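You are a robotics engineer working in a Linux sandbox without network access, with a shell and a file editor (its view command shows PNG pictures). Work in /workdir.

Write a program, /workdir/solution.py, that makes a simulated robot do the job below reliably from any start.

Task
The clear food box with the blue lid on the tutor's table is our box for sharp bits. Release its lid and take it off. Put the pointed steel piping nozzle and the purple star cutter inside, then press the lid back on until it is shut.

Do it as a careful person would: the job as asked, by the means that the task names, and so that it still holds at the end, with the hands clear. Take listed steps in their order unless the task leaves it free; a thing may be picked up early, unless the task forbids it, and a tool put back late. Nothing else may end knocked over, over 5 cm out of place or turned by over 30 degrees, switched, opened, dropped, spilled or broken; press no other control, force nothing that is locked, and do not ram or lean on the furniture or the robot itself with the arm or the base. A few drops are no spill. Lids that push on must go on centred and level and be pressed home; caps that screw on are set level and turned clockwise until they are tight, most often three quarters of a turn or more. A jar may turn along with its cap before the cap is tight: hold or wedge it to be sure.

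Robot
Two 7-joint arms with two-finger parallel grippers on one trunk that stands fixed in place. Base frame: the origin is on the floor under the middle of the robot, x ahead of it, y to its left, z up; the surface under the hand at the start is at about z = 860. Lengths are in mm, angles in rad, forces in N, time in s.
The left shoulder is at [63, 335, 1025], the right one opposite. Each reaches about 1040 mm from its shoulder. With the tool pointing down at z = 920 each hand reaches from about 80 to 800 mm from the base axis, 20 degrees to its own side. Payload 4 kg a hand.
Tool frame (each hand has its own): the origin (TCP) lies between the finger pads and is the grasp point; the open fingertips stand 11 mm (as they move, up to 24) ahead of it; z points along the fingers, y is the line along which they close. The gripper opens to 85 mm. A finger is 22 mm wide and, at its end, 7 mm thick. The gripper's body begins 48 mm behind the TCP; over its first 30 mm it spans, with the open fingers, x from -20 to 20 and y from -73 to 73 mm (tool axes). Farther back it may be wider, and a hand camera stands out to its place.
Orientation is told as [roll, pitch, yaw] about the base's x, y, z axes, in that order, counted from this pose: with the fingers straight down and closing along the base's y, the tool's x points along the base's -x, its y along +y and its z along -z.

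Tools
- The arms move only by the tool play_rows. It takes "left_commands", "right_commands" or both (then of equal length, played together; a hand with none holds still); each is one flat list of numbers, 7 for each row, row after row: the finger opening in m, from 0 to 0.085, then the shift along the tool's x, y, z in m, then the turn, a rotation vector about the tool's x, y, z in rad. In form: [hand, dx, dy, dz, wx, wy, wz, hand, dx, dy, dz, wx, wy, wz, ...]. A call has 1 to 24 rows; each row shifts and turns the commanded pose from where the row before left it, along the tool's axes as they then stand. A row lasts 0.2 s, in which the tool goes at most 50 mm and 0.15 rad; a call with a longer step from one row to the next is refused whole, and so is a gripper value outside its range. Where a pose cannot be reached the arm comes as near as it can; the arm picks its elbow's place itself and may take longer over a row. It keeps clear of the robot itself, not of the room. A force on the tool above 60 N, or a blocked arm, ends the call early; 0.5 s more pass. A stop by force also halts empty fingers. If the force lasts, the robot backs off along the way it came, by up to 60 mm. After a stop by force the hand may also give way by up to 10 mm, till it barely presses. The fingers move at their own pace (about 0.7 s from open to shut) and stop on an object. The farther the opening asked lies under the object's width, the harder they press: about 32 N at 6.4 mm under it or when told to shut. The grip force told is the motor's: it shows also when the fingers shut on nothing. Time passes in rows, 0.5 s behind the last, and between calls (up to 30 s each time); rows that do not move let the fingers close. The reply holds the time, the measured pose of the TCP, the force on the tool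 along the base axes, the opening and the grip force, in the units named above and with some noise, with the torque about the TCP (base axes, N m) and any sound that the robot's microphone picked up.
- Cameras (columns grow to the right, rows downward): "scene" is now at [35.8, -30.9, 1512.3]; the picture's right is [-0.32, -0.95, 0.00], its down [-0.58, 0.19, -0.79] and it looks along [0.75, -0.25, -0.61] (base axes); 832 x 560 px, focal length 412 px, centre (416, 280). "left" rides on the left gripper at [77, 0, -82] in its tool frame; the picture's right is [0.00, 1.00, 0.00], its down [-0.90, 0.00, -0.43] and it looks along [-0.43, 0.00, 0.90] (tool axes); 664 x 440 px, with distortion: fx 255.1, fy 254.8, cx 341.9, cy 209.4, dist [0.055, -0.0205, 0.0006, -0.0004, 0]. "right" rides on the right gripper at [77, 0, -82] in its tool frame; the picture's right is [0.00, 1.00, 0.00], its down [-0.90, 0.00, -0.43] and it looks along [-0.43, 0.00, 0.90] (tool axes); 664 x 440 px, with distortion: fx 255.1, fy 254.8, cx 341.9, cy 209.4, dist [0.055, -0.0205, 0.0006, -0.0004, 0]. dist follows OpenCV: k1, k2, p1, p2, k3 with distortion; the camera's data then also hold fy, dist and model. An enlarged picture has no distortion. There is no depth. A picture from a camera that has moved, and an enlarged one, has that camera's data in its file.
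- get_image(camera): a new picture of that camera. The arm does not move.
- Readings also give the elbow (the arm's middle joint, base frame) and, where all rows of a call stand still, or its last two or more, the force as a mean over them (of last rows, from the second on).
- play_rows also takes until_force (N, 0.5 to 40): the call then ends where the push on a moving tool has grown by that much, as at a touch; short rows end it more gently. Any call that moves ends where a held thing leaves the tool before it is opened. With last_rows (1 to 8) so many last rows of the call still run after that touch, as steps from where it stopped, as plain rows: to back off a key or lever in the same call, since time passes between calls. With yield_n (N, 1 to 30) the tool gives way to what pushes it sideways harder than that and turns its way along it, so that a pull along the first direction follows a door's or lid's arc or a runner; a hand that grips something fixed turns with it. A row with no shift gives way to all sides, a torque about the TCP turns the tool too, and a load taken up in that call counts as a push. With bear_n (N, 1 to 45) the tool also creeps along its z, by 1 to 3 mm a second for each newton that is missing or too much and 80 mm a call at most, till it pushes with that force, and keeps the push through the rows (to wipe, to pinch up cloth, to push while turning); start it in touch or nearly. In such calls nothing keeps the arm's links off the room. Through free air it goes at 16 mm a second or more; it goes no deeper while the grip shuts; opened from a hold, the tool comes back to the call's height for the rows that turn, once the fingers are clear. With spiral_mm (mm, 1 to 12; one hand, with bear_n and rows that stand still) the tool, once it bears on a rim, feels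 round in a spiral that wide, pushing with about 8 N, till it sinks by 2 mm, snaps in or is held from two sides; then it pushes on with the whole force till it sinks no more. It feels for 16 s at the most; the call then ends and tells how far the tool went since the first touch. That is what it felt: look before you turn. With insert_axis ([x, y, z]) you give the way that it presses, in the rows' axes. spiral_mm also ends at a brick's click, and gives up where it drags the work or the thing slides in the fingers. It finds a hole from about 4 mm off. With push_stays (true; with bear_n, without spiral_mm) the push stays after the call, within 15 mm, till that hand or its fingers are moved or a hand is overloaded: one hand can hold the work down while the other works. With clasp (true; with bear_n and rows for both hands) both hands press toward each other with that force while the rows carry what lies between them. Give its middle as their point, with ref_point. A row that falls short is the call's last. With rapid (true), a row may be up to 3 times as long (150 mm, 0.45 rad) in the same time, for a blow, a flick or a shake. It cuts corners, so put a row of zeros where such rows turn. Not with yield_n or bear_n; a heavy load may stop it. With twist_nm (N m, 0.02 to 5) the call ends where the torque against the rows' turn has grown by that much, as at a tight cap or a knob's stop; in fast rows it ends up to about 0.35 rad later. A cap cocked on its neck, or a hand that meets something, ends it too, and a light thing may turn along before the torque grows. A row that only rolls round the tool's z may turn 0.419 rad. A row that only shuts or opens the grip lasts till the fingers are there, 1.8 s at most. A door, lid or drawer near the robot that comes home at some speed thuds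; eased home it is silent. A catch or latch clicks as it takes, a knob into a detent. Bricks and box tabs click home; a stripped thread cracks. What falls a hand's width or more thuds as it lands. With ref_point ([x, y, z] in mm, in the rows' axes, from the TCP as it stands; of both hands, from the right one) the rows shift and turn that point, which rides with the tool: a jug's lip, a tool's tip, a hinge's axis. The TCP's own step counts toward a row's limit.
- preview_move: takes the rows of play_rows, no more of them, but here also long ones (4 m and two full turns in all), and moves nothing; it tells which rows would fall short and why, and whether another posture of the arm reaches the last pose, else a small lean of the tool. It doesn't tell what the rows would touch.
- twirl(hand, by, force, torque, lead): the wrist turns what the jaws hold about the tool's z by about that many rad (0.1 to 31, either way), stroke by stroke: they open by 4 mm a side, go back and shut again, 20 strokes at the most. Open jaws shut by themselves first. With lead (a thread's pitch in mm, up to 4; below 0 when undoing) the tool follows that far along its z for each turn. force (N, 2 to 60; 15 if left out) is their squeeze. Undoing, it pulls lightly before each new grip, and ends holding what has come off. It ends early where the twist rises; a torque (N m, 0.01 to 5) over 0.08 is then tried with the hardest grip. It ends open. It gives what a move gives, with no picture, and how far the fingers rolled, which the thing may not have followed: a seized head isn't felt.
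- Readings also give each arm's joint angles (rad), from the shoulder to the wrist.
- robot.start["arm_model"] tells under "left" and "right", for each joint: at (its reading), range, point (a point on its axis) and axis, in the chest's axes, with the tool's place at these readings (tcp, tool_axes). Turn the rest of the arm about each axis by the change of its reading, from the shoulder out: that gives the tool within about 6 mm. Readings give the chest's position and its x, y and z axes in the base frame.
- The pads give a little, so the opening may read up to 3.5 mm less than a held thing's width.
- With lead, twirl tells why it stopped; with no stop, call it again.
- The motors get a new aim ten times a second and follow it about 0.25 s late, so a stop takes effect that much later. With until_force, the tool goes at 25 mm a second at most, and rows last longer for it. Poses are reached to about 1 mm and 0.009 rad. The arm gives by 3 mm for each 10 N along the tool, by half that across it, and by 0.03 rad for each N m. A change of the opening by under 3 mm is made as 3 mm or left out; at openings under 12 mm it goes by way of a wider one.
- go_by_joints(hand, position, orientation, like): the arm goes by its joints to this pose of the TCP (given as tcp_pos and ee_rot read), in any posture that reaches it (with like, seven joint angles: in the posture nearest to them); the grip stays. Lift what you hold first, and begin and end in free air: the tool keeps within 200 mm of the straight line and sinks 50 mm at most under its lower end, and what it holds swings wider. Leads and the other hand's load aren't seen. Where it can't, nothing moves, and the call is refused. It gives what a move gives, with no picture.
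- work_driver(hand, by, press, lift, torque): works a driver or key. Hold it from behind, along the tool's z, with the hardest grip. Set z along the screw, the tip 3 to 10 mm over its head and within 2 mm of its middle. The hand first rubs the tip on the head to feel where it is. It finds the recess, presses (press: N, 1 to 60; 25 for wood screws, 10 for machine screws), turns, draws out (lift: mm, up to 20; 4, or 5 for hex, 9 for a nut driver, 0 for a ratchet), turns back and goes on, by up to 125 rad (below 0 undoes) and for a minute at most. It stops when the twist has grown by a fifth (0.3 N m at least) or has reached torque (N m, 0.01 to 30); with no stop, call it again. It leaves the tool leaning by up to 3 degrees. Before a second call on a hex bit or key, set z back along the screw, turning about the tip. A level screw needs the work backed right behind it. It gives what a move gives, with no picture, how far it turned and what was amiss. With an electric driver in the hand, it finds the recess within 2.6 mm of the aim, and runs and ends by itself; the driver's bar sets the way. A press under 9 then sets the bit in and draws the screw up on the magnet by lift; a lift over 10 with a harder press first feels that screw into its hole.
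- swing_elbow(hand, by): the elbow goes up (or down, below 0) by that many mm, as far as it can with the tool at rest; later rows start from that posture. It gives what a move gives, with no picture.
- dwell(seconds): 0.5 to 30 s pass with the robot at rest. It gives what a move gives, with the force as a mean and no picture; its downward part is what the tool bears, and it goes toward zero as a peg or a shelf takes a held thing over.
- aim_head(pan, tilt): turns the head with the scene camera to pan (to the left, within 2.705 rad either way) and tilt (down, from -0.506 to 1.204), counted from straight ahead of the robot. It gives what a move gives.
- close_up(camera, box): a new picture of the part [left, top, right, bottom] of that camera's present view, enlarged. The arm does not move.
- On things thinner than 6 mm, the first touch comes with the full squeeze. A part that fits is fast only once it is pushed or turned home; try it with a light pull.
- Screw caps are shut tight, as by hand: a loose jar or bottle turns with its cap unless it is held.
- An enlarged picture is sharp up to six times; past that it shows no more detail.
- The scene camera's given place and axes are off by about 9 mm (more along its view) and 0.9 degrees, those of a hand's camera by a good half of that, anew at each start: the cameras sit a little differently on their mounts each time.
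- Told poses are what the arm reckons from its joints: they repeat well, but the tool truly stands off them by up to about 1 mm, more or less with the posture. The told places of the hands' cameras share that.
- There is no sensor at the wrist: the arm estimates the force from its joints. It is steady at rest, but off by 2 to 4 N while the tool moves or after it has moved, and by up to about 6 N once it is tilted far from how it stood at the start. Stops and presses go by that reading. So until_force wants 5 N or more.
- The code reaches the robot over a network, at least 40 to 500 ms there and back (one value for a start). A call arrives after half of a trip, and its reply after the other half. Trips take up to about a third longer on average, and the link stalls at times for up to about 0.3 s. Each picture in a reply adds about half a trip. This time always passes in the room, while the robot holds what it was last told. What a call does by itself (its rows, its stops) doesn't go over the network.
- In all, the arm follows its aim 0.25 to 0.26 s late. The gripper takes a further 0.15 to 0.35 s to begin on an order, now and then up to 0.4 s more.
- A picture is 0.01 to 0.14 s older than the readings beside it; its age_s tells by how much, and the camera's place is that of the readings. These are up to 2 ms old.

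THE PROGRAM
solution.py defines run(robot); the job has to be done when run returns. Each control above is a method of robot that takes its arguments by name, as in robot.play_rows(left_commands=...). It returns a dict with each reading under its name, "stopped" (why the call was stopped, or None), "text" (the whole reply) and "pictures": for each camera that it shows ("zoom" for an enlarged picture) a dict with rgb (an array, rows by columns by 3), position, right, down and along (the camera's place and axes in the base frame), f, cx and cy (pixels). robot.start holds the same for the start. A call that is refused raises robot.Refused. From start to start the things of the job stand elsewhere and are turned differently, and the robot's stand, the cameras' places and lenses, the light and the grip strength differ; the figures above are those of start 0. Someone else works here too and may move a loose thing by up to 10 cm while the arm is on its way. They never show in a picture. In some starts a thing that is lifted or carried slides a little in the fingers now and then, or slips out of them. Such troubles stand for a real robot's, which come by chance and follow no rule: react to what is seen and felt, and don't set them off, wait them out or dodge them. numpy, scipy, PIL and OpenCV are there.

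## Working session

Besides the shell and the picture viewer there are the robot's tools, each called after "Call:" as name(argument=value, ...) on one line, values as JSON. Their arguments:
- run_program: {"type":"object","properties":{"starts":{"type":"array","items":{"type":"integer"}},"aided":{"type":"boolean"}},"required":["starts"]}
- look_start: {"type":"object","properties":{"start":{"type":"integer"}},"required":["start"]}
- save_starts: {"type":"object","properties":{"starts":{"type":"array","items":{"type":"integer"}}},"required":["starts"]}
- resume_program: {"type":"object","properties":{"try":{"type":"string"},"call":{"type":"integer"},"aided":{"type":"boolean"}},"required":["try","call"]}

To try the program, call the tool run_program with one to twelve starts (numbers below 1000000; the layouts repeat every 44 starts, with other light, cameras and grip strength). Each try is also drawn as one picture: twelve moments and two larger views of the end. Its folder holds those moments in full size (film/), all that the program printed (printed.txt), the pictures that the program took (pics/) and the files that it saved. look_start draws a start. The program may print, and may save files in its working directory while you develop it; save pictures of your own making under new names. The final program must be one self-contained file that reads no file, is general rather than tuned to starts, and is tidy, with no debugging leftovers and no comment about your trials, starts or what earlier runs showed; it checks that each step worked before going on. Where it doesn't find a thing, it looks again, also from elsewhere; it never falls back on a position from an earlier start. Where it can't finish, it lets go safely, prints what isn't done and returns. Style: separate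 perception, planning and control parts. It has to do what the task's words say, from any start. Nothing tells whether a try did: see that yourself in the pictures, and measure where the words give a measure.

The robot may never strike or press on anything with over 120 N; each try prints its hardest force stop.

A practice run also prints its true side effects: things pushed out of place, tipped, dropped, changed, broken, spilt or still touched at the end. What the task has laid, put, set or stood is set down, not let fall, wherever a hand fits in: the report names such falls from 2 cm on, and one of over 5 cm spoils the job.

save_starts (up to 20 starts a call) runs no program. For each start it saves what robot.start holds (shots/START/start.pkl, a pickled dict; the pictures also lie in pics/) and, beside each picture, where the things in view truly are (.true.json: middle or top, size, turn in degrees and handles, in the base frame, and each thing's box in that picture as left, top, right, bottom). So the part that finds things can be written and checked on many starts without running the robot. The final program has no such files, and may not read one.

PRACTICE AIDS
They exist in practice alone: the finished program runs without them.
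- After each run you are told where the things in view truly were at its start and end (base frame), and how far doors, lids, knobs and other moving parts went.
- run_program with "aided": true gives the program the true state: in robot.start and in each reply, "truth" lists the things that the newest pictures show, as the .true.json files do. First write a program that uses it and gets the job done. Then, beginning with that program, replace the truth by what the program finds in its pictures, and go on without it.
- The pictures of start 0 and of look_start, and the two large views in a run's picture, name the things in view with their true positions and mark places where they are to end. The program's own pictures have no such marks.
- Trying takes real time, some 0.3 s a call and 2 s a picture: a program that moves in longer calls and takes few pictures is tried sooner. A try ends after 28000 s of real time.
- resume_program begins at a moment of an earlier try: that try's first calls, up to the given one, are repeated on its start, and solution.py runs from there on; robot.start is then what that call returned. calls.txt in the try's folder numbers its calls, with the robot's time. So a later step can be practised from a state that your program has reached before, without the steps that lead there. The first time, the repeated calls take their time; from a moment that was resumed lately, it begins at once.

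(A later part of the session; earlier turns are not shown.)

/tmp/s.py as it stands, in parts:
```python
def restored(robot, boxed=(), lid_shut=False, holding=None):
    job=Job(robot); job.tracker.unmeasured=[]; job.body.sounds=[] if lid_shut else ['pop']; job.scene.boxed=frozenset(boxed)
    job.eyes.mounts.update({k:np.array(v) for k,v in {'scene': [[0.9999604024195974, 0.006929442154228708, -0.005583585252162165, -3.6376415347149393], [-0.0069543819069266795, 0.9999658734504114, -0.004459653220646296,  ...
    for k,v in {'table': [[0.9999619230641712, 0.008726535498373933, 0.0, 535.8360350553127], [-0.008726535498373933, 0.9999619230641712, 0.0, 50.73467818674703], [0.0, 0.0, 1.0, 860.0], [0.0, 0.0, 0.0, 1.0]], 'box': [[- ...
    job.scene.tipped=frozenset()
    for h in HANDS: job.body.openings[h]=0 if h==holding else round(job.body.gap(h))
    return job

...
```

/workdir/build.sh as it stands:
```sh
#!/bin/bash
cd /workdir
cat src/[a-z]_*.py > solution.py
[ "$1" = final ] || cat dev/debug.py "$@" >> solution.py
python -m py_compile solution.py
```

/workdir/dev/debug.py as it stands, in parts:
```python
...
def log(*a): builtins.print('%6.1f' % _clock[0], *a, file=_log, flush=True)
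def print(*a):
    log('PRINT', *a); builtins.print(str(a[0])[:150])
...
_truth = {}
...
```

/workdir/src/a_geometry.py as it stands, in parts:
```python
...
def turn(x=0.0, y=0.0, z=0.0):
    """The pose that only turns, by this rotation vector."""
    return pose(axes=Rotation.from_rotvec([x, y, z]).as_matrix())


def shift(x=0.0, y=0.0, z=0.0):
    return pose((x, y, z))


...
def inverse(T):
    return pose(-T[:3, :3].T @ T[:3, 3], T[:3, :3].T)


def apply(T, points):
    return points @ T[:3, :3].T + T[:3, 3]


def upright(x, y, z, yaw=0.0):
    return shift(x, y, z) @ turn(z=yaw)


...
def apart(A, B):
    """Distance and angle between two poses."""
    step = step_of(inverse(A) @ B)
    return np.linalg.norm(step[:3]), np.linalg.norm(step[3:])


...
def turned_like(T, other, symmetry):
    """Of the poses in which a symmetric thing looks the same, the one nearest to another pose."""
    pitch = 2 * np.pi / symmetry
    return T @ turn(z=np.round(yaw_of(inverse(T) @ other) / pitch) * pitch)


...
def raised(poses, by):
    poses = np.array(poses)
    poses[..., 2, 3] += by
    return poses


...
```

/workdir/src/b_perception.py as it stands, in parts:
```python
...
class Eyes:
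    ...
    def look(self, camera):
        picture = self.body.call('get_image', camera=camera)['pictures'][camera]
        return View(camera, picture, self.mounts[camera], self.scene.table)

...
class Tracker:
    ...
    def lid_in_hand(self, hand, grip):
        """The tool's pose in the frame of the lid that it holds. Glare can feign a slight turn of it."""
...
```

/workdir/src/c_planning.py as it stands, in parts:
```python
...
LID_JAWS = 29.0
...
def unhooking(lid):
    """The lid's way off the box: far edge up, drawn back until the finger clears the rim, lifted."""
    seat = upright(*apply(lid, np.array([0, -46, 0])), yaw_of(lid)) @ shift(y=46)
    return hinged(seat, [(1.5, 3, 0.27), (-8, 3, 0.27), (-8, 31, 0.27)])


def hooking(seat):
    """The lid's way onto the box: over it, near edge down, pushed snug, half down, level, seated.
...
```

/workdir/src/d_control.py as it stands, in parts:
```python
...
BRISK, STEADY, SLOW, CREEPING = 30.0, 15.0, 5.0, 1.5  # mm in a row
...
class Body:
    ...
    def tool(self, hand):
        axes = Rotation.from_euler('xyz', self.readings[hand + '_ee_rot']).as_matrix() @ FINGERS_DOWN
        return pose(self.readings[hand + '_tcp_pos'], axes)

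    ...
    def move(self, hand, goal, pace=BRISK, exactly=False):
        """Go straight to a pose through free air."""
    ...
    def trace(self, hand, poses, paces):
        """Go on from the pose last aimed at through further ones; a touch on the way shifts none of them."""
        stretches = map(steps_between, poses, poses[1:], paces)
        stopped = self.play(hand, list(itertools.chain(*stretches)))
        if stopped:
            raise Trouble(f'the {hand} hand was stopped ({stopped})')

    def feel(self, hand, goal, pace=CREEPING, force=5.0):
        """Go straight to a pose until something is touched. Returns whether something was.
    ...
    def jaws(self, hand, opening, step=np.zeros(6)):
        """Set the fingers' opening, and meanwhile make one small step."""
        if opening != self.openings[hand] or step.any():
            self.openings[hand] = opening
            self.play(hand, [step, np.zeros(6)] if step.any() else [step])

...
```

```bash
cd /workdir; grep -n ">> hook_lid" runs/056_start31022/log.txt runs/060_start110/log.txt runs/060_start88888/log.txt | head -4; grep -B3 ">> hook_lid" runs/056_start31022/log.txt | cut -c1-150; cat > dev/seatmc.py <<'E'
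def truth_of(job):
    job.eyes.look('scene'); job.eyes.look(HAND)
    return _truth['lid'], _truth['box']
def bare(b, hand, poses, paces): b.trace(hand, poses, paces)
def staged(rows, paces):
    """rows: (x, y, z, tilt, yaw)"""
    def f(job, seat, held):
        b=job.body
        P=np.array([seat@shift(x=x)@turn(z=yaw)@shift(y=y-46,z=z)@turn(x=t)@shift(y=46) for x,y,z,t,yaw in rows])@held
        over=raised(P[0],19.5); b.move(HAND,over,SLOW,exactly=True)
        if b.feel(HAND,P[0]) and apart(b.tool(HAND),P[0])[0]>=3: return False
        b.trace(HAND,P[:-1],paces); b.feel(HAND,P[-1]); return True
    return f
def _run(robot):
    job=restored(robot,('nozzle','star'),False,HAND); b=job.body
    L,B=truth_of(job); home=np.array(B[0][:2])
    like=upright(*home,913,np.radians(B[1]))
    if (apply(inverse(like),b.tool(HAND)[:3,3]))[1]>0: like=like@turn(z=np.pi)
    held=inverse(hooking(like)[0])@b.tool(HAND); held=job.tracker.lid_in_hand(HAND,held)
    rng=np.random.default_rng(SEED); tally={}
    for k in range(TRIALS):
        e=rng.normal(size=5)*SIGMA
        for name,variant in VARIANTS.items():
            L,B=truth_of(job)
            if B[0][2]>891 or B[2]>1: log('   ## box is up',B); return
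            seat=turned_like(upright(*B[0][:2],913,np.radians(B[1])),like,2)
            held=job.tracker.lid_in_hand(HAND,held)
            spoilt=seat@upright(*e[:4])@turn(y=e[4])
            b.move(HAND,hooking(seat)[0]@held,STEADY)
            went=variant(job,spoilt,held); ok=False
            if went:
                b.jaws(HAND,LID_JAWS); L,B2=truth_of(job); ok=L[0][2]<=922 and L[2]<=1
                b.jaws(HAND,0)
                if job.tracker.lid_shut: log('   ## snapped',name); print(str(tally)); return
            else: B2=B
            tally.setdefault(name,[]).append('-' if not went else 'Y' if ok else 'n')
            log('   ##',name,np.round(e*[1,1,1,57.3,57.3],1).tolist(),went,ok,L[:3],B2[:3],'moved',np.round(np.array(B2[0][:2])-B[0][:2]).tolist())
            if went:
                now=turned_like(upright(*B2[0][:2],913,np.radians(B2[1])),like,2)
                held=job.tracker.lid_in_hand(HAND,held)
                if ok:
                    b.move(HAND,raised(like@inverse(now)@b.tool(HAND),0.5),3.0); now=like
                for T in unhooking(now)@held: b.move(HAND,T,SLOW)
            else: b.move(HAND,raised(b.tool(HAND),20),SLOW)
        log('   ## tally',{n:''.join(v) for n,v in tally.items()})
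    for n,v in tally.items(): print(n+' '+''.join(v))
C=CREEPING
V0=staged([(0,-8,1.5,.27,0),(0,2,1.5,.27,0),(0,3,2,.14,0),(0,8,2.5,0,0),(0,8.5,0,-.02,0)],[C,2*C,2*C])
SIGMA=np.array([1.2,1.3,0.9,0.016,0.008])
E
cp /tmp/s0.py /tmp/s.py; cat dev/seatmc.py >> /tmp/s.py; cat >> /tmp/s.py <<'E'
HAND='left'; SEED=1; TRIALS=8
VARIANTS=dict(v0=V0,
 low=staged([(0,-8,0,.27,0),(0,5,0,.27,0),(0,6.5,0.3,.14,0),(0,10,0.7,0,0),(0,10.5,-0.5,-.02,0)],[C,2*C,2*C]))
E
./build.sh /tmp/s.py
```

```text
runs/056_start31022/log.txt:188: 304.6 >> hook_lid #167
runs/060_start110/log.txt:191: 371.8 >> hook_lid #167
runs/060_start110/log.txt:303: 583.5 >> hook_lid #261
runs/060_start110/log.txt:413: 792.7 >> hook_lid #353
 300.9    #165 play r 5  [637.9, -103.0, 962.9] [0.967, 0.0, -1.581] F [0.2, 0.8, -1.5] M [-0.02, -0.15, -0.26] gap 20.3  
 304.6    #166 play r 15  [612.1, 112.0, 958.3] [1.209, 0.002, -1.573] F [0.2, 1.2, -1.9] M [-0.06, -0.2, -0.18] gap 20.3  
 304.6  =  in hand [-0.1  0.1 -0.7 -0.6  0.3 -0. ] (675.2 111.0 955.3 y-90.1 t14.9) ([670.0, 111.0, 963.0], 90.0, 15, 305)
 304.6 >> hook_lid #167
```

Call:
resume_program(try="056_start456789", call=165, aided=true)

```text
start 456789: the program crashed; ended at 540 s after 168 calls; force stops 0; side effects: none; picture: runs/061_start456789/film.png
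truly, at the start (base frame, mm): food box middle [630.0, -128.0, 890.0], turned 90.0 degrees; used piping nozzle middle [575.0, 98.0, 881.0], turned -176.0 degrees; star cookie cutter middle [519.0, -232.0, 870.0], turned -38.0 degrees; right tutor socket switch middle [272.0, 77.0, 931.0], turned to -7.0 degrees (shut -7.0, open 7.0); left tutor socket switch middle [272.0, 33.0, 931.0], turned to -7.0 degrees (shut -7.0, open 7.0); lid middle [630.0, -128.0, 919.0], turned 90.0 degrees; two-tier marbled cake middle [525.0, 435.0, 991.0], turned 90.0 degrees; plain cookie middle [410.0, -278.0, 864.0], turned 90.0 degrees
truly, at the end (base frame, mm): food box middle [646.0, -124.0, 890.0], turned 91.0 degrees; used piping nozzle middle [648.0, -73.0, 885.0], turned -159.0 degrees; star cookie cutter middle [652.0, -142.0, 874.0], turned -35.0 degrees; lid middle [647.0, -124.0, 921.0], turned 91.0 degrees; plain cookie middle [410.0, -278.0, 864.0], turned 90.0 degrees
truly, parts that move: right tutor socket switch turns from -7 (shut) to 7 (open) degrees: -7 at the start, -7 to -7 on the way, -7 at the end; left tutor socket switch turns from -7 (shut) to 7 (open) degrees: -7 at the start, -7 to -7 on the way, -7 at the end
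Traceback (most recent call last):
  File "solution.py", line 2239, in run
    try: _run(robot)
         ~~~~^^^^^^^
  File "solution.py", line 2278, in _run
    held=job.tracker.lid_in_hand(HAND,held)
  File "solution.py", line 2190, in g
    r = f(self, *a, **k)
  File "solution.py", line 873, in lid_in_hand
    raise Trouble('the lid is not seen in the hand')
<run_path>.Trouble: the lid is not seen in the hand
```

```bash
cd /workdir; grep "##" runs/061_start456789/log.txt | cut -c1-200; tail -32 runs/061_start456789/log.txt | head -18 | cut -c1-200;  sed -n '/>> hook_lid/,/press_lid/p' runs/056_start31022/log.txt | cut -c1-170; grep -A3 "=  box right" runs/056_start31022/log.txt | tail -5 | cut -c1-150
```

```text
 330.8    ## v0 [0.4, 1.1, 0.3, -1.2, 0.4] True True ([640.0, -126.0, 921.0], 88.0, 0) ([641.0, -126.0, 890.0], 88.0, 0) moved [9.0, 0.0]
 354.8    ## low [0.4, 1.1, 0.3, -1.2, 0.4] True True ([645.0, -123.0, 921.0], 88.0, 0) ([645.0, -123.0, 890.0], 88.0, 0) moved [11.0, 1.0]
 362.1    ## tally {'v0': 'Y', 'low': 'Y'}
 379.1    ## v0 [0.5, -0.7, 0.5, 0.3, 0.1] True True ([640.0, -124.0, 921.0], 90.0, 0) ([640.0, -124.0, 890.0], 90.0, 0) moved [7.0, 0.0]
 402.8    ## low [0.5, -0.7, 0.5, 0.3, 0.1] True True ([659.0, -124.0, 921.0], 95.0, 0) ([659.0, -124.0, 890.0], 95.0, 0) moved [10.0, 0.0]
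 411.1    ## tally {'v0': 'YY', 'low': 'YY'}
 428.4    ## v0 [0.0, 0.7, -0.7, -0.1, -0.2] True True ([643.0, -124.0, 921.0], 90.0, 0) ([642.0, -124.0, 890.0], 90.0, 0) moved [9.0, 1.0]
 453.6    ## low [0.0, 0.7, -0.7, -0.1, -0.2] True True ([647.0, -124.0, 921.0], 91.0, 0) ([646.0, -124.0, 890.0], 91.0, 0) moved [0.0, 0.0]
 460.9    ## tally {'v0': 'YYY', 'low': 'YYY'}
 478.6    ## v0 [0.7, 0.1, -0.3, -0.7, -0.1] True True ([647.0, -124.0, 921.0], 91.0, 0) ([646.0, -124.0, 890.0], 91.0, 0) moved [0.0, 0.0]
 504.6    ## low [0.7, 0.1, -0.3, -0.7, -0.1] True True ([647.0, -124.0, 921.0], 91.0, 0) ([646.0, -124.0, 890.0], 91.0, 0) moved [0.0, 0.0]
 512.0    ## tally {'v0': 'YYYY', 'low': 'YYYY'}
 530.6    ## v0 [0.0, -0.4, 1.2, 0.9, -1.2] True True ([647.0, -124.0, 921.0], 91.0, 0) ([646.0, -124.0, 890.0], 91.0, 0) moved [0.0, 0.0]
 506.8    #144 play l 5  [534.5, -123.8, 1011.7] [-1.072, 0.047, 1.527] F [5.8, 3.3, -4.5] M [-0.08, -0.04, -0.42] gap 0.0  
 508.9    #145 play l 6  [511.4, -124.0, 997.2] [-1.34, 0.035, 1.534] F [3.7, 3.6, -4.4] M [-0.08, -0.43, -0.25] gap 0.0  
 510.1    #146 play l 2  [501.6, -124.6, 998.6] [-1.34, 0.037, 1.534] F [4.3, 5.1, -5.0] M [0.0, -0.43, -0.6] gap 0.0  
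 512.0    #147 play l 6  [501.6, -124.3, 1024.8] [-1.34, 0.035, 1.543] F [3.1, 3.4, -6.5] M [0.08, -0.71, -0.35] gap 0.0  
 512.0    ## tally {'v0': 'YYYY', 'low': 'YYYY'}
 512.0  =  in hand [ -0.1  11.8 -48.3 -15.7   0.3   0. ] (646.1 -124.9 911.5 y-89.5 t0.5) ([647.0, -124.0, 921.0], 91.0, 0, 512)
 514.7    #151 play l 3  [466.7, -124.7, 1025.8] [-1.619, 0.024, 1.541] F [3.9, 4.7, -7.6] M [0.28, -0.97, -0.43] gap 0.0  
 515.9    #152 play l 2  [465.6, -125.6, 1016.8] [-1.622, 0.047, 1.559] F [3.9, 5.0, -5.2] M [0.21, -0.67, -0.41] gap 0.0  
 516.8    #153 play l 1  [465.6, -125.6, 1016.4] [-1.622, 0.047, 1.559] F [4.1, 4.9, -5.0] M [0.21, -0.64, -0.4] gap 0.0  
 520.2    #154 play l 13 {'until_force': 5.0} [466.8, -126.9, 997.1] [-1.616, 0.052, 1.559] F [4.2, 5.8, -4.3] M [0.09, -0.55, -0.54] gap 0.0  
 525.5    #155 play l 23  [509.2, -124.4, 1028.1] [-1.346, 0.065, 1.569] F [2.2, 3.0, -5.7] M [0.02, -0.61, -0.28] gap 0.0  
 526.7    #156 play l 2 {'until_force': 5.0} [510.8, -124.7, 1027.9] [-1.323, 0.063, 1.569] F [1.9, 3.7, -6.1] M [-0.08, -0.57, -0.3] gap 0.0  
 528.2    #157 play l 1  [510.7, -124.6, 1028.0] [-1.323, 0.063, 1.569] F [1.8, 3.7, -6.1] M [-0.08, -0.58, -0.28] gap 28.8  
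 530.6    #160 play l 1  [510.7, -124.6, 1028.0] [-1.323, 0.063, 1.569] F [1.9, 3.6, -5.9] M [-0.08, -0.55, -0.28] gap 0.0  
 530.6    ## v0 [0.0, -0.4, 1.2, 0.9, -1.2] True True ([647.0, -124.0, 921.0], 91.0, 0) ([646.0, -124.0, 890.0], 91.0, 0) moved [0.0, 0.0]
 530.6  =  in hand [ 1.1 -8.1 -1.5 -0.   2.6  0.1] (645.2 -126.1 911.0 y-88.1 t2.0) ([647.0, -124.0, 921.0], 91.0, 0, 531)
 532.8    #162 play l 5  [497.0, -123.9, 1029.1] [-1.323, 0.065, 1.55] F [5.0, 3.2, -5.5] M [0.1, -0.45, -0.34] gap 0.0  
 535.4    #163 play l 9  [469.1, -117.1, 1001.3] [-1.623, 0.068, 1.51] F [4.5, 3.0, -3.8] M [0.14, -0.52, -0.16] gap 0.0  
 304.6 >> hook_lid #167
 306.2    #168 play r 2  [612.1, 112.1, 949.1] [1.218, -0.005, -1.572] F [0.7, 1.1, -0.8] M [0.02, -0.01, -0.43] gap 20.3  
 307.1    #169 play r 1  [611.8, 112.0, 948.6] [1.218, -0.005, -1.581] F [0.6, 1.5, -0.7] M [0.01, 0.05, -0.27] gap 20.3  
 310.4    #170 play r 13 {'until_force': 5.0} [611.6, 111.9, 928.7] [1.218, -0.007, -1.581] F [0.9, 1.6, -1.3] M [-0.14, 0.09, -0.28] gap 20.3  
 310.4 >> seat_lid right #170
 314.5    #171 play r 17  [631.3, 112.3, 934.8] [0.95, -0.002, -1.576] F [0.1, 1.3, -0.5] M [-0.08, 0.06, -0.34] gap 20.3  
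 315.8    #172 play r 3 {'until_force': 5.0} [634.2, 112.0, 932.9] [0.932, -0.004, -1.574] F [0.5, 1.0, -0.3] M [-0.05, 0.01, -0.24] gap 20.3  
 317.1    #173 play r 1  [634.1, 112.0, 932.8] [0.932, -0.004, -1.574] F [0.5, 0.9, -0.5] M [-0.05, 0.03, -0.23] gap 28.8  
 319.2    #174 play r 7  [613.6, 112.0, 933.7] [0.932, -0.004, -1.574] F [0.5, 1.1, -0.2] M [0.02, 0.0, -0.24] gap 28.8  
 321.0    #175 play r 5  [552.8, 113.2, 979.2] [0.932, -0.003, -1.572] F [0.6, 2.2, -0.7] M [-0.19, 0.04, -0.46] gap 28.8  
 324.1    #176 go_b r 0  [571.2, -413.7, 1094.8] [0.642, 0.039, -2.923] F [0.9, -0.5, -1.3] M [0.04, 0.04, -0.26] gap 28.8  
 327.2    #177 go_b r 0  [357.5, -579.4, 1221.4] [-0.003, 0.143, 2.438] F [-0.4, -0.3, 0.0] M [0.2, -0.07, -0.17] gap 28.8  
 327.2 >> survey #177
 327.2       fit lid [1.0, 1.0, 1.0]
 327.2  =  lid scene (696.9 111.6 909.3 y-89.9 t0.4)  truth ([691.0, 111.0, 921.0], 90.0, 0, 321)
 327.2 >> press_lid #179
--
 276.4  =  box right (684.6 111.0 860.0 y89.7 t0.0)  truth ([682.0, 110.0, 890.0], 90.0, 0, 276)
 276.4 >> take_lid #152
 280.3    #153 play r 1  [644.5, 99.9, 1012.6] [0.002, 0.419, -2.878] F [0.2, 0.4, -0.4] M [0.09, -0.02, -0.04] gap 28.8  
 283.8    #154 go_b r 0  [635.3, -105.9, 1041.8] [0.758, 0.407, -2.372] F [0.3, -0.1, -0.4] M [-0.1, 0.11, -0.23] gap 28.8  
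```

```bash
cd /workdir; wc -l src/*; cat build.sh; cat src/e_job.py
```

```text
   238 src/a_geometry.py
   636 src/b_perception.py
   645 src/c_planning.py
   123 src/d_control.py
   514 src/e_job.py
  2156 total
#!/bin/bash
cd /workdir
cat src/[a-z]_*.py > solution.py
[ "$1" = final ] || cat dev/debug.py "$@" >> solution.py
python -m py_compile solution.py


# =====================================================================================
# The job
# =====================================================================================

ATTEMPTS = 30
AHEAD = upright(570, 0, TABLE_Z)  # The search for the table starts here.
DEAD_ENDS = (ValueError, IndexError, cv2.error)  # Raised by a fit or a choice that has nothing to go on.


class Job:
    """Looks at the table, does the step that is due, and repeats that until the box is shut."""

    def __init__(self, robot):
        self.body = Body(robot)
        self.scene = Scene(table=AHEAD)
        self.eyes = Eyes(self.body, self.scene)
        self.tracker = Tracker(self.body, self.eyes, self.scene)
        self.planner = Planner(robot.start, self.body.posture)
        self.begun = []

    def undone(self):
        """What is still to do, in words."""
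        steps = [f'the {name} is not in the box' for name in SHARP_BITS if name not in self.scene.boxed]
        return steps + ['the lid is not shut'] * (not self.tracker.lid_shut)

    def work(self):
        for attempt in range(ATTEMPTS):
            self.begun = []
            try:
                self.stow()
                if self.tracker.unmeasured:
                    self.measure_cameras(OUTLOOKS[attempt % len(OUTLOOKS)])
                self.survey()
                if not self.undone():
                    return
                self.next_step()
            except (Trouble, *DEAD_ENDS) as trouble:
                print(f'Trouble: {trouble}.')
                self.planner.shunned += self.begun[-1:]
                self.let_go()

    def next_step(self):
        """Do what is due, going by how things now stand."""
        scene = self.scene
        loose = [name for name in SHARP_BITS if name not in scene.boxed]
        if self.tracker.lid_shut or loose and lid_is_seated(scene.lid):
            self.open_box()
        elif over_box(scene, scene.lid) and not loose:
            self.press_lid()
        elif not lid_is_parked(scene) or any(lid_covers(scene, name) for name in loose):
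            self.park_lid()
        elif loose:
            self.put_in(loose[0])
        else:
            self.put_lid_on()

    # ---------------------------------------------------------------------------------
    # Getting about

    def travel(self, hand, goal, other_arm=None):
        """Bring the empty hand to a posture."""
        stops = self.planner.way(hand, goal, self.body.openings[hand], self.scene, other_arm)
        if stops is None:
            raise Trouble(f'there is no free way for the {hand} arm')
        for stop in stops:
            now = self.body.posture(hand)
            for posture in np.linspace(now, stop, int(np.abs(stop - now)[:6].max() / 1.2) + 2)[1:]:
                self.body.swing(hand, self.planner.arms[hand].forward(posture[None])[0][0], posture)

    def stow(self, hands=HANDS, other_arm=None):
        """Take the arms out to the sides, clear of the table and of the head's view."""
        for hand in hands:
            if np.abs(self.body.posture(hand) - STOWED).max() > 0.15:
                self.travel(hand, STOWED, other_arm)

    def begin(self, plan, other_arm=None):
        """Go to the first pose of a plan, with the other arm out of the way unless it is at work."""
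        if plan is None:
            raise Trouble('no hand has a free route')
        self.begun.append(plan.poses[0])
        if other_arm is None:
            self.stow([other_hand(plan.hand)])
        self.body.jaws(plan.hand, plan.opening)
        self.travel(plan.hand, plan.postures[0], other_arm)
        return plan

    def approach(self, name, make_plan, leeways=(10,), other_arm=None):
        """Go to a thing and look at it. Returns the plan, set right by what the hand's camera sees.

        Each look, the second from close by, has to agree with the one before within its leeway:
        the thing may be on the move. Looks that keep disagreeing a little are given more slack.
        """
        for slack in (1, 1, 2, 3):
            planned, tipped = getattr(self.scene, name), self.scene.tipped
            plan = self.begin(make_plan(), other_arm)
            poses, self.tracker.icing_rays = plan.poses.copy(), []
            for look, leeway in enumerate(leeways):
                expected = getattr(self.scene, name)
                if look:
                    self.body.move(plan.hand, poses[look], STEADY)
                if not self.tracker.locate(name, self.eyes.look(plan.hand)):
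                    raise Trouble(f'the {plan.hand} hand does not see the {name}')
                distance, angle = apart(expected, getattr(self.scene, name))
                if distance > slack * leeway or angle > 0.2 or tipped != self.scene.tipped:
                    self.body.move(plan.hand, plan.poses[0])
                    break
                poses[:4] = getattr(self.scene, name) @ inverse(planned) @ plan.poses[:4]
            else:
                return replace(plan, poses=poses)
        raise Trouble(f'the {name} does not stay in its place')

    def draw_back(self, plan):
        """Leave a thing the way the hand came to it."""
        for tool, pace in zip(plan.poses[1::-1], (SLOW, STEADY)):
            self.body.move(plan.hand, shift(*plan.slide) @ tool, pace)

    def let_go(self):
        """Set down whatever is held, and draw the hands back from the table."""
        for hand in sorted(HANDS, key=self.body.gap):
            try:
                if self.body.holds(hand):
                    self.body.feel(hand, raised(self.body.tool(hand), -150), SLOW)
                    self.body.jaws(hand, min(self.body.gap(hand) + 8, WIDE_OPEN))
                tool = self.body.tool(hand)
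                if tool[2, 3] < TABLE_Z + 110:
                    self.body.move(hand, tool @ shift(z=-65), SLOW)
                    self.body.move(hand, raised(self.body.tool(hand), 30), STEADY)
            except Trouble as trouble:
                print(f'Trouble while letting go: {trouble}.')

    # ---------------------------------------------------------------------------------
    # Looking

    def look_for_table(self):
        for pan in (0, 0.2, -0.2):
            self.body.call('aim_head', pan=pan, tilt=0.88)
            table = find_table(self.eyes.look('scene'), self.scene.table)
            if table is not None:
                self.scene.table = table
                return
        raise Trouble('the table is not seen')

    def measure_cameras(self, outlook):
        """Find out how each camera sits on its mount, with the shut lid as the mark."""
        self.look_for_table()
        self.survey(('lid',))
        for hand in HANDS:
            if hand in self.tracker.unmeasured:
                self.tracker.measure_hand_camera(hand, self.sight_lid_all_round(hand, outlook))
        self.stow()
        self.tracker.measure_head_camera(self.eyes.lid(self.eyes.look('scene'), LID_SHUT_Z, ANYHOW))
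        self.look_for_table()

    def sight_lid_all_round(self, hand, outlook):
        """Look at the shut lid from far and near, with the hand rolled either way."""
        stances = [(150, -1.1), (150, 1.1), (75, 1.1), (75, -1.1)]
        plan = self.planner.views(self.scene, self.scene.lid[:3, 3] + 10 * UP, stances, [hand], outlook)
        sightings = []
        for tool in self.begin(plan).poses[:len(stances)]:
            self.body.move(hand, tool)
            sightings.append(self.eyes.lid(self.eyes.look(hand), LID_SHUT_Z, ANYHOW))
        return sightings

    def survey(self, names=('lid', 'box', *SHARP_BITS)):
        """Look from the head for everything that matters; what is not seen, the hands look for."""
        scene, view = self.scene, self.eyes.look('scene')
        self.tracker.locate_bystanders(view)
        missing = []
        for name in names:
            covered = name == 'box' and (self.tracker.lid_shut or not lid_is_parked(scene))
            if not (covered or name in scene.boxed or self.tracker.locate(name, view)):
                missing.append(name)
        for name in missing:
            if not lid_covers(scene, name):
                self.search(name)

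    def search(self, name):
        """Look for a thing with the hands' cameras: where it was last seen, then all over the table."""
        last = getattr(self.scene, name)
        places = apply(self.scene.table, cuboid([200, 40, -120], [0, 280, -280], [0]))
        looks = [(last[:3, 3], outlook) for outlook in OUTLOOKS[:2] if last is not None]
        looks += [(place, outlook) for outlook in OUTLOOKS[:2] for place in places]
        if not any(self.look_for(name, place, 190, HANDS, outlook) for place, outlook in looks):
            raise Trouble(f'the {name} is not to be found')

    def look_for(self, name, place, distance, hands, outlook):
        """Point a hand's camera at a place. Returns whether it sees the thing."""
        plan = self.planner.views(self.scene, place, [(distance, 0)], hands, outlook)
        return plan is not None and self.tracker.locate(name, self.eyes.look(self.begin(plan).hand))

    # ---------------------------------------------------------------------------------
    # The lid

    def open_box(self):
        """One hand holds the box down while the other lifts the lid's edge until it lets go."""
        body, planner, scene = self.body, self.planner, self.scene
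        if planner.opening(scene) is None:
            self.make_room()
            return
        hold = self.approach('lid', lambda: (planner.opening(scene) or [None])[0], (10, 6))
        holder, lifter = hold.hand, other_hand(hold.hand)
        self.hold_box(hold)
        width, holding_arm = body.gap(holder), planner.arm_balls(holder, body.posture(holder))

        pinch = self.approach('lid', lambda: planner.pinch(scene, lifter, holding_arm), other_arm=holding_arm)
        self.pinch_lid(pinch)
        lid = self.pop_lid(lifter, pinch.grip)
        if abs(body.gap(holder) - width) > 3:
            raise Trouble('the box has slipped from the hand that holds it')

        # The lid would jam on a box that cannot give way while it is unhooked.
        body.jaws(holder, WIDE_OPEN)
        lifted = self.unhook_lid(lifter, lid, pinch.grip)
        body.grip(holder, width, 6)
        if body.feel(lifter, lifted, SLOW, 10.0):
            raise Trouble('the lid has not come off')

        body.jaws(holder, WIDE_OPEN)
        self.draw_back(hold)
        self.stow([holder], planner.arm_balls(lifter, body.posture(lifter)))
        self.lay_lid_down(lifter, pinch.grip)

    def hold_box(self, plan):
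        self.body.move(plan.hand, plan.poses[1], STEADY, exactly=True)
        self.body.move(plan.hand, plan.poses[2], SLOW)
        self.body.grip(plan.hand, 76, 6)

    def pinch_lid(self, plan):
        """Pinch the edge of the lid on the box; deeper in if the lower finger misses the skirt."""
        body, hand, inwards = self.body, plan.hand, (plan.poses[2] @ inverse(plan.grip))[:3, 1]
        for deeper in (1, 4):
            beside, pinching = shift(*(deeper * inwards)) @ plan.poses[1:3]
            body.move(hand, beside, STEADY, exactly=True)
            body.move(hand, pinching, SLOW)
            body.jaws(hand, 0)
            if abs(body.gap(hand) - 21) < 4:
                return
            body.jaws(hand, 40)
        raise Trouble('the fingers miss the edge of the lid')

    def pop_lid(self, hand, grip):
        """Pull the pinched edge up little by little until the lid pops. Returns where it rests."""
        body = self.body
        shut = body.tool(hand) @ inverse(grip)
        for _ in range(6):
            if self.tracker.lid_shut:
                body.move(hand, raised(body.tool(hand), 2.5), CREEPING)
        if self.tracker.lid_shut:
            raise Trouble('the lid has not let go')
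        return raised(shut, LID_RESTING_Z - LID_SHUT_Z)

    def unhook_lid(self, hand, lid, grip):
        """Tip the pinched lid and draw it back from the rim. Returns the pose to lift it to."""
        tipped, drawn_back, lifted = unhooking(lid) @ grip
        self.body.move(hand, tipped, SLOW)
        self.body.move(hand, drawn_back, SLOW)
        return lifted

    def make_room(self):
        """Set aside a sharp bit that is in the way of the hands that open the box."""
        for names in (['nozzle'], ['star'], SHARP_BITS):
            plans = self.planner.opening(replace(self.scene, **dict.fromkeys(names)))
            if plans:
                hands = np.vstack([swept(plan.poses[None], hand_balls(WIDE_OPEN))[0][0] for plan in plans])
                self.set_aside(min(names, key=lambda name: apart(getattr(self.scene, name), self.scene.box)[0]),
                               keep_free=hands)
                return
        self.slide(self.planner.opening)

    def touch_lid(self, plan):
        self.body.jaws(plan.hand, 0)
        self.body.move(plan.hand, plan.poses[1], STEADY)
        if not self.body.feel(plan.hand, raised(plan.poses[2], -12)):
            raise Trouble('the fingertips do not feel the lid')

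    def slide(self, route):
        """Slide the lid or the box over the table, so that a route that is wanted becomes possible."""
        body, scene, closed = self.body, self.scene, over_box(self.scene, self.scene.lid)
        name = 'lid' if not closed and self.planner.slide(scene, 'lid', route) else 'box'
        plan = self.approach('lid' if closed else name, lambda: self.planner.slide(scene, name, route))
        if name == 'lid':
            self.touch_lid(plan)
            body.drag(plan.hand, plan.slide)
        else:
            self.hold_box(plan)
            body.move(plan.hand, raised(shift(*plan.slide) @ plan.poses[2], 1), SLOW)
            body.jaws(plan.hand, WIDE_OPEN)
        scene.slide(name, plan.slide)
        self.draw_back(plan)

    def prepare_route(self, name):
        """No route takes a thing to the box: lay it down in a better place, or slide the lid or the box."""
        planner = self.planner
        if not planner.halfway(self.scene, name):
            self.slide(lambda scene: planner.to_box(scene, name) or planner.halfway(scene, name))
        elif name == 'lid':
            self.park_lid(near=self.scene.box)
        else:
            self.set_aside(name, near=self.scene.box)

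    def take_lid(self, make_plan):
        """Slide one finger under the loose lid's skirt, pinch the edge and lift it."""
        body, parked = self.body, lid_is_parked(self.scene)
        plan = self.approach('lid', make_plan, (10,) if parked else (15, 10))
        hand, under = plan.hand, under_skirt(self.scene.lid, plan.poses[2])
        beside = plan.poses[1] @ inverse(plan.poses[2]) @ under
        body.move(hand, raised(beside, 2), STEADY, exactly=True)
        body.move(hand, raised(beside, -2), CREEPING)
        body.move(hand, under, CREEPING)
        body.grip(hand, 21, 4)
        lifted = raised(body.tool(hand), 12)
        if not lid_is_parked(self.scene):
            lifted = self.unhook_lid(hand, body.tool(hand) @ inverse(plan.grip), plan.grip)
        body.move(hand, lifted, SLOW)
        return plan

    def park_lid(self, **wishes):
        """Bring the loose lid to a free place on the table."""
        parking = partial(self.planner.aside, name='lid', **wishes)
        if lid_leans(self.scene):
            self.slide(lid_is_parked)
        elif parking(self.scene) is None:
            self.slide(parking)
        else:
            plan = self.take_lid(lambda: parking(self.scene))
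            self.lay_lid_down(plan.hand, plan.grip, **wishes)

    def route_from_here(self, route, name, hand, held):
        """A route for a thing as it sits in the fingers, or None."""
        setattr(self.scene, name, self.body.tool(hand) @ inverse(held))
        return route(self.scene, name, [hand], held)

    def lay_lid_down(self, hand, grip, **wishes):
        """Set the lid down level; if it hangs too far for that, with its far edge first."""
        body, parking = self.body, partial(self.planner.aside, **wishes)
        plan = self.route_from_here(parking, 'lid', hand, self.tracker.lid_in_hand(hand, grip))
        if plan is None:
            body.move(hand, raised(body.tool(hand), 30), STEADY)
            plan = self.route_from_here(parking, 'lid', hand, grip)
            if plan is None:
                raise Trouble('there is no free route for the lid')
            plan.poses[3:5] = raised(plan.poses[3:5], 30)
        self.carry(plan)
        self.release_lid(hand, plan.poses[5], plan.spot)

    def release_lid(self, hand, down, spot):
        """Lower the lid until it touches the table, with the tool at about down, and let go of it."""
        body = self.body
        if not body.feel(hand, raised(down, 12), SLOW, 8.0):
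            body.feel(hand, raised(down, -1))
        body.jaws(hand, LID_JAWS, step_of(lid_jaws_shift(body.tool(hand))))
        self.leave_lid(hand, spot)

    def leave_lid(self, hand, spot):
        """Draw the lower finger out from under the lid's skirt."""
        self.scene.lid = spot
        self.body.move(hand, spot @ shift(y=-20, z=1) @ inverse(spot) @ self.body.tool(hand), 2 * CREEPING)
        self.body.move(hand, self.body.tool(hand) @ shift(z=-75), STEADY)

    def put_lid_on(self):
        """Take a close look at the rim, then fetch the lid and set it on."""
        scene, closing = self.scene, partial(self.planner.to_box, self.scene, 'lid')
        plan = closing()
        if plan is None:
            self.prepare_route('lid')
            return
        rim = scene.box[:3, 3] + RIM_Z * UP
        if not any(self.look_for('box', rim, 100, [hand], outlook)
                   for hand in (plan.hand, other_hand(plan.hand)) for outlook in OUTLOOKS):
            raise Trouble('the open box is not seen')
        plan = self.take_lid(lambda: closing([plan.hand]) or closing())
        held = self.tracker.lid_in_hand(plan.hand, plan.grip)
        if apart(held, plan.grip)[1] > 0.12:
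            self.release_lid(plan.hand, raised(self.body.tool(plan.hand), -12), scene.lid)
            raise Trouble('the lid has slid in the fingers')
        brought = self.bring_lid(plan.hand, held)
        if not (brought and self.hook_lid(brought)):
            self.lay_lid_down(plan.hand, plan.grip)
            raise Trouble('the lid has not gone onto the box')

    def bring_lid(self, hand, held):
        """Carry the lid over the box, by a new route whenever it slides in the fingers.

        Returns the last plan with the grip as it now is, or None if there is no route.
        """
        for _ in range(3):
            plan = self.route_from_here(self.planner.to_box, 'lid', hand, held)
            if plan is None:
                break
            self.carry(plan)
            held = self.tracker.lid_in_hand(hand, held)
            if apart(held, plan.grip)[1] < 0.06:
                return replace(plan, grip=held)
        return None

    def hook_lid(self, plan):
        """Lower the lid's near edge in front of the rim and seat it. Returns whether it went down."""
        body, hand = self.body, plan.hand
        for aside in (0, 2.5, -2.5):
            seat = plan.spot @ shift(x=aside)
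            over, hooked = hooking(seat)[:2] @ plan.grip
            body.move(hand, raised(over, -10), SLOW, exactly=True)
            if not body.feel(hand, hooked) or apart(body.tool(hand), hooked)[0] < 3:
                self.seat_lid(hand, seat, plan.grip)
                return True
            body.move(hand, raised(body.tool(hand), 10), SLOW)
        return False

    def seat_lid(self, hand, seat, held):
        """Push the hooked lid snug, lower its far edge and let go of it."""
        body, stages = self.body, hooking(seat)[1:] @ held
        body.trace(hand, stages[:-1], [CREEPING, 2 * CREEPING, 2 * CREEPING])
        body.feel(hand, stages[-1])
        seat = levelled(body.tool(hand) @ inverse(held), LID_RESTING_Z)
        self.scene.box = levelled(seat, 0)
        body.jaws(hand, LID_JAWS)
        self.leave_lid(hand, seat)

    def press_lid(self):
        """Press the lid's middle with shut fingers until it snaps home; rub it first if it rides on the rim."""
        body, scene = self.body, self.scene
        plan = self.approach('lid', lambda: self.planner.press(scene))
        if not lid_is_seated(scene.lid, 0.15):
            self.park_lid()
            return
        self.touch_lid(plan)
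        if not lid_is_seated(scene.lid, 0.04):
            body.rub_home(plan.hand, 34.0)
        if not self.tracker.lid_shut:
            body.press(plan.hand, 34.0)
        self.draw_back(plan)
        if not self.tracker.lid_shut:
            self.open_box()

    # ---------------------------------------------------------------------------------
    # The sharp bits

    def take(self, name, make_plan):
        """Grip a sharp bit from above. Returns the plan that takes it on."""
        body = self.body
        plan = self.approach(name, make_plan, (10, 4))
        body.move(plan.hand, plan.poses[1], SLOW)
        body.feel(plan.hand, plan.poses[2], SLOW, 8.0)
        body.grip(plan.hand, grips_for(name, self.scene).width, 6)
        return plan

    def carry(self, plan):
        """Lift what the hand holds and bring it over its spot."""
        for tool in plan.poses[3:5]:
            self.body.move(plan.hand, tool, STEADY)
            if not self.body.holds(plan.hand):
                raise Trouble(f'the {plan.hand} hand lost what it held')

    def set_down(self, name, plan, floor):
        """Lower a thing until it touches, let go of it and draw back. Returns False if it touches too soon."""
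        body, hand = self.body, plan.hand
        down = raised(plan.poses[5], TABLE_Z + floor - plan.spot[2, 3])
        body.move(hand, plan.poses[4], SLOW, exactly=True)
        if not body.feel(hand, raised(down, 12), SLOW):
            body.feel(hand, raised(down, -1.5))
        if body.tool(hand)[2, 3] - down[2, 3] > 30:
            body.move(hand, plan.poses[4], SLOW)
            return False
        body.jaws(hand, body.gap(hand) + 6)
        body.move(hand, plan.poses[6], SLOW)
        setattr(self.scene, name, levelled(plan.spot, floor))
        return True

    def set_aside(self, name, **wishes):
        plan = self.take(name, lambda: self.planner.aside(self.scene, name, **wishes))
        self.carry(plan)
        if not self.set_down(name, plan, 0):
            raise Trouble(f'something is in the way under the {name}')

    def put_in(self, name):
        """Put a sharp bit into the box and see that it is there."""
        scene, planner = self.scene, self.planner
        if over_box(scene, getattr(scene, name), 12):
            self.search(name)
            if over_box(scene, getattr(scene, name)):
                scene.boxed |= {name}
                return
        if planner.to_box(scene, name) is None:
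            self.prepare_route(name)
            return
        plan = self.take(name, lambda: planner.to_box(scene, name))
        self.bring_into_box(name, plan)
        self.tracker.check_boxed(name, self.eyes.look(plan.hand))

    def bring_into_box(self, name, plan):
        """Carry a sharp bit over the box and set it down there, by a new route if the box has moved."""
        scene = self.scene
        for _ in range(3):
            planned = scene.box
            self.carry(plan)
            if not self.tracker.locate('box', self.eyes.look(plan.hand)):
                self.tracker.locate('box', self.eyes.look('scene'))
            moved = scene.box @ inverse(planned)
            set_right = replace(plan, poses=moved @ plan.poses, spot=moved @ plan.spot)
            if apart(planned, scene.box)[0] < 10 and self.set_down(name, set_right, BOX_FLOOR_Z):
                return
            plan = self.route_from_here(self.planner.to_box, name, plan.hand, plan.grip)
            if plan is None:
                raise Trouble(f'there is no free route for the {name}')
        raise Trouble(f'the {name} does not go into the box')


def run(robot):
    job = Job(robot)
    job.work()
    undone = job.undone()
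    print('Not done: ' + ', '.join(undone) + '.' if undone else 'Done: both sharp bits are in the shut box.')
```

```bash
cd /workdir; cat src/d_control.py
```

```text
# =====================================================================================
# Control
# =====================================================================================

BRISK, STEADY, SLOW, CREEPING = 30.0, 15.0, 5.0, 1.5  # mm in a row
ROWS_IN_A_CALL = 24


def steps_between(start, goal, pace):
    distance, angle = apart(start, goal)
    count = int(max(distance / pace, angle / min(0.12, pace / 100))) + 1
    poses = stations(start[None], goal[None], count)[0]
    return [step_of(inverse(here) @ there) for here, there in zip(poses, poses[1:])]


class Body:
    """Moves the robot, and keeps its latest readings and what it has heard."""

    def __init__(self, robot):
        self.robot, self.readings = robot, dict(robot.start)
        self.openings = dict.fromkeys(HANDS, WIDE_OPEN)
        self.sounds = []

    def call(self, control, **arguments):
        try:
            reply = getattr(self.robot, control)(**arguments)
        except self.robot.Refused as refusal:
            raise Trouble(f'{control} was refused ({refusal})') from refusal
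        self.readings.update(reply)
        self.sounds += re.findall(r'heard: (\w+)', reply['text'])
        return reply

    def tool(self, hand):
        axes = Rotation.from_euler('xyz', self.readings[hand + '_ee_rot']).as_matrix() @ FINGERS_DOWN
        return pose(self.readings[hand + '_tcp_pos'], axes)

    def posture(self, hand):
        return np.array(self.readings[hand + '_joint angles'], float)

    def gap(self, hand):
        return self.readings[hand + '_finger_gap']

    def holds(self, hand):
        return self.openings[hand] == 0 and self.gap(hand) > 1

    def play(self, hand, steps, **options):
        """Play steps of the tool. Returns why they were stopped, if they were."""
        for first in range(0, len(steps), ROWS_IN_A_CALL):
            rows = [[self.openings[hand] / 1000, *(step[:3] / 1000), *step[3:]]
                    for step in steps[first:first + ROWS_IN_A_CALL]]
            reply = self.call('play_rows', **{hand + '_commands': np.ravel(rows).tolist()}, **options)
            if reply['stopped'] and 'left the tool' in reply['stopped']:
                self.openings[hand] = max(self.gap(hand), 15)
                raise Trouble(f'the {hand} hand lost what it held')
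            if reply['stopped']:
                return reply['stopped']
        return None

    def move(self, hand, goal, pace=BRISK, exactly=False):
        """Go straight to a pose through free air."""
        for again in (False, True):
            stopped = self.play(hand, steps_between(self.tool(hand), goal, pace))
            if stopped:
                raise Trouble(f'the {hand} hand was stopped ({stopped})')
            distance, angle = apart(self.tool(hand), goal)
            if distance < 10 and angle < 0.06 and (again or not exactly):
                return
        raise Trouble(f'the {hand} hand fell short of its pose')

    def trace(self, hand, poses, paces):
        """Go on from the pose last aimed at through further ones; a touch on the way shifts none of them."""
        stretches = map(steps_between, poses, poses[1:], paces)
        stopped = self.play(hand, list(itertools.chain(*stretches)))
        if stopped:
            raise Trouble(f'the {hand} hand was stopped ({stopped})')

    def feel(self, hand, goal, pace=CREEPING, force=5.0):
        """Go straight to a pose until something is touched. Returns whether something was.

        The force is only an estimate, so a touch counts once a second push gets no farther.
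        """
        last = None
        while stopped := self.play(hand, steps_between(self.tool(hand), goal, pace), until_force=force):
            if 'blocked' in stopped or last is not None and apart(last, self.tool(hand))[0] < 2:
                return True
            last = self.tool(hand)
        return False

    def jaws(self, hand, opening, step=np.zeros(6)):
        """Set the fingers' opening, and meanwhile make one small step."""
        if opening != self.openings[hand] or step.any():
            self.openings[hand] = opening
            self.play(hand, [step, np.zeros(6)] if step.any() else [step])

    def grip(self, hand, width, leeway):
        """Shut the fingers on something of a known width."""
        self.jaws(hand, 0)
        if abs(self.gap(hand) - width) > leeway:
            raise Trouble(f'the {hand} fingers shut to {self.gap(hand):.0f} mm instead of {width:.0f}')

    def swing(self, hand, tool, posture):
        """Go by the joints to a pose, in a given posture."""
        angles = Rotation.from_matrix(tool[:3, :3] @ FINGERS_DOWN).as_euler('xyz')
        reply = self.call('go_by_joints', hand=hand, position=tool[:3, 3].tolist(),
                          orientation=angles.tolist(), like=posture.tolist())
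        if reply['stopped']:
            raise Trouble(f'the {hand} arm was stopped ({reply["stopped"]})')

    def press(self, hand, force):
        """Push straight down until the push has grown to a force."""
        tool = self.tool(hand)
        self.play(hand, steps_between(tool, raised(tool, -47), 2.0), until_force=force)

    def rub_home(self, hand, force):
        """Feel round under a light push until what the fingertips touch sinks, then push it with a force."""
        self.play(hand, [np.zeros(6)] * 4, bear_n=force, spiral_mm=5.0)

    def drag(self, hand, way):
        """Go a level way while bearing down on what the fingertips touch."""
        tool = self.tool(hand)
        self.play(hand, [np.zeros(6)] * 3 + steps_between(tool, shift(*way) @ tool, 6.0), bear_n=10.0)
```

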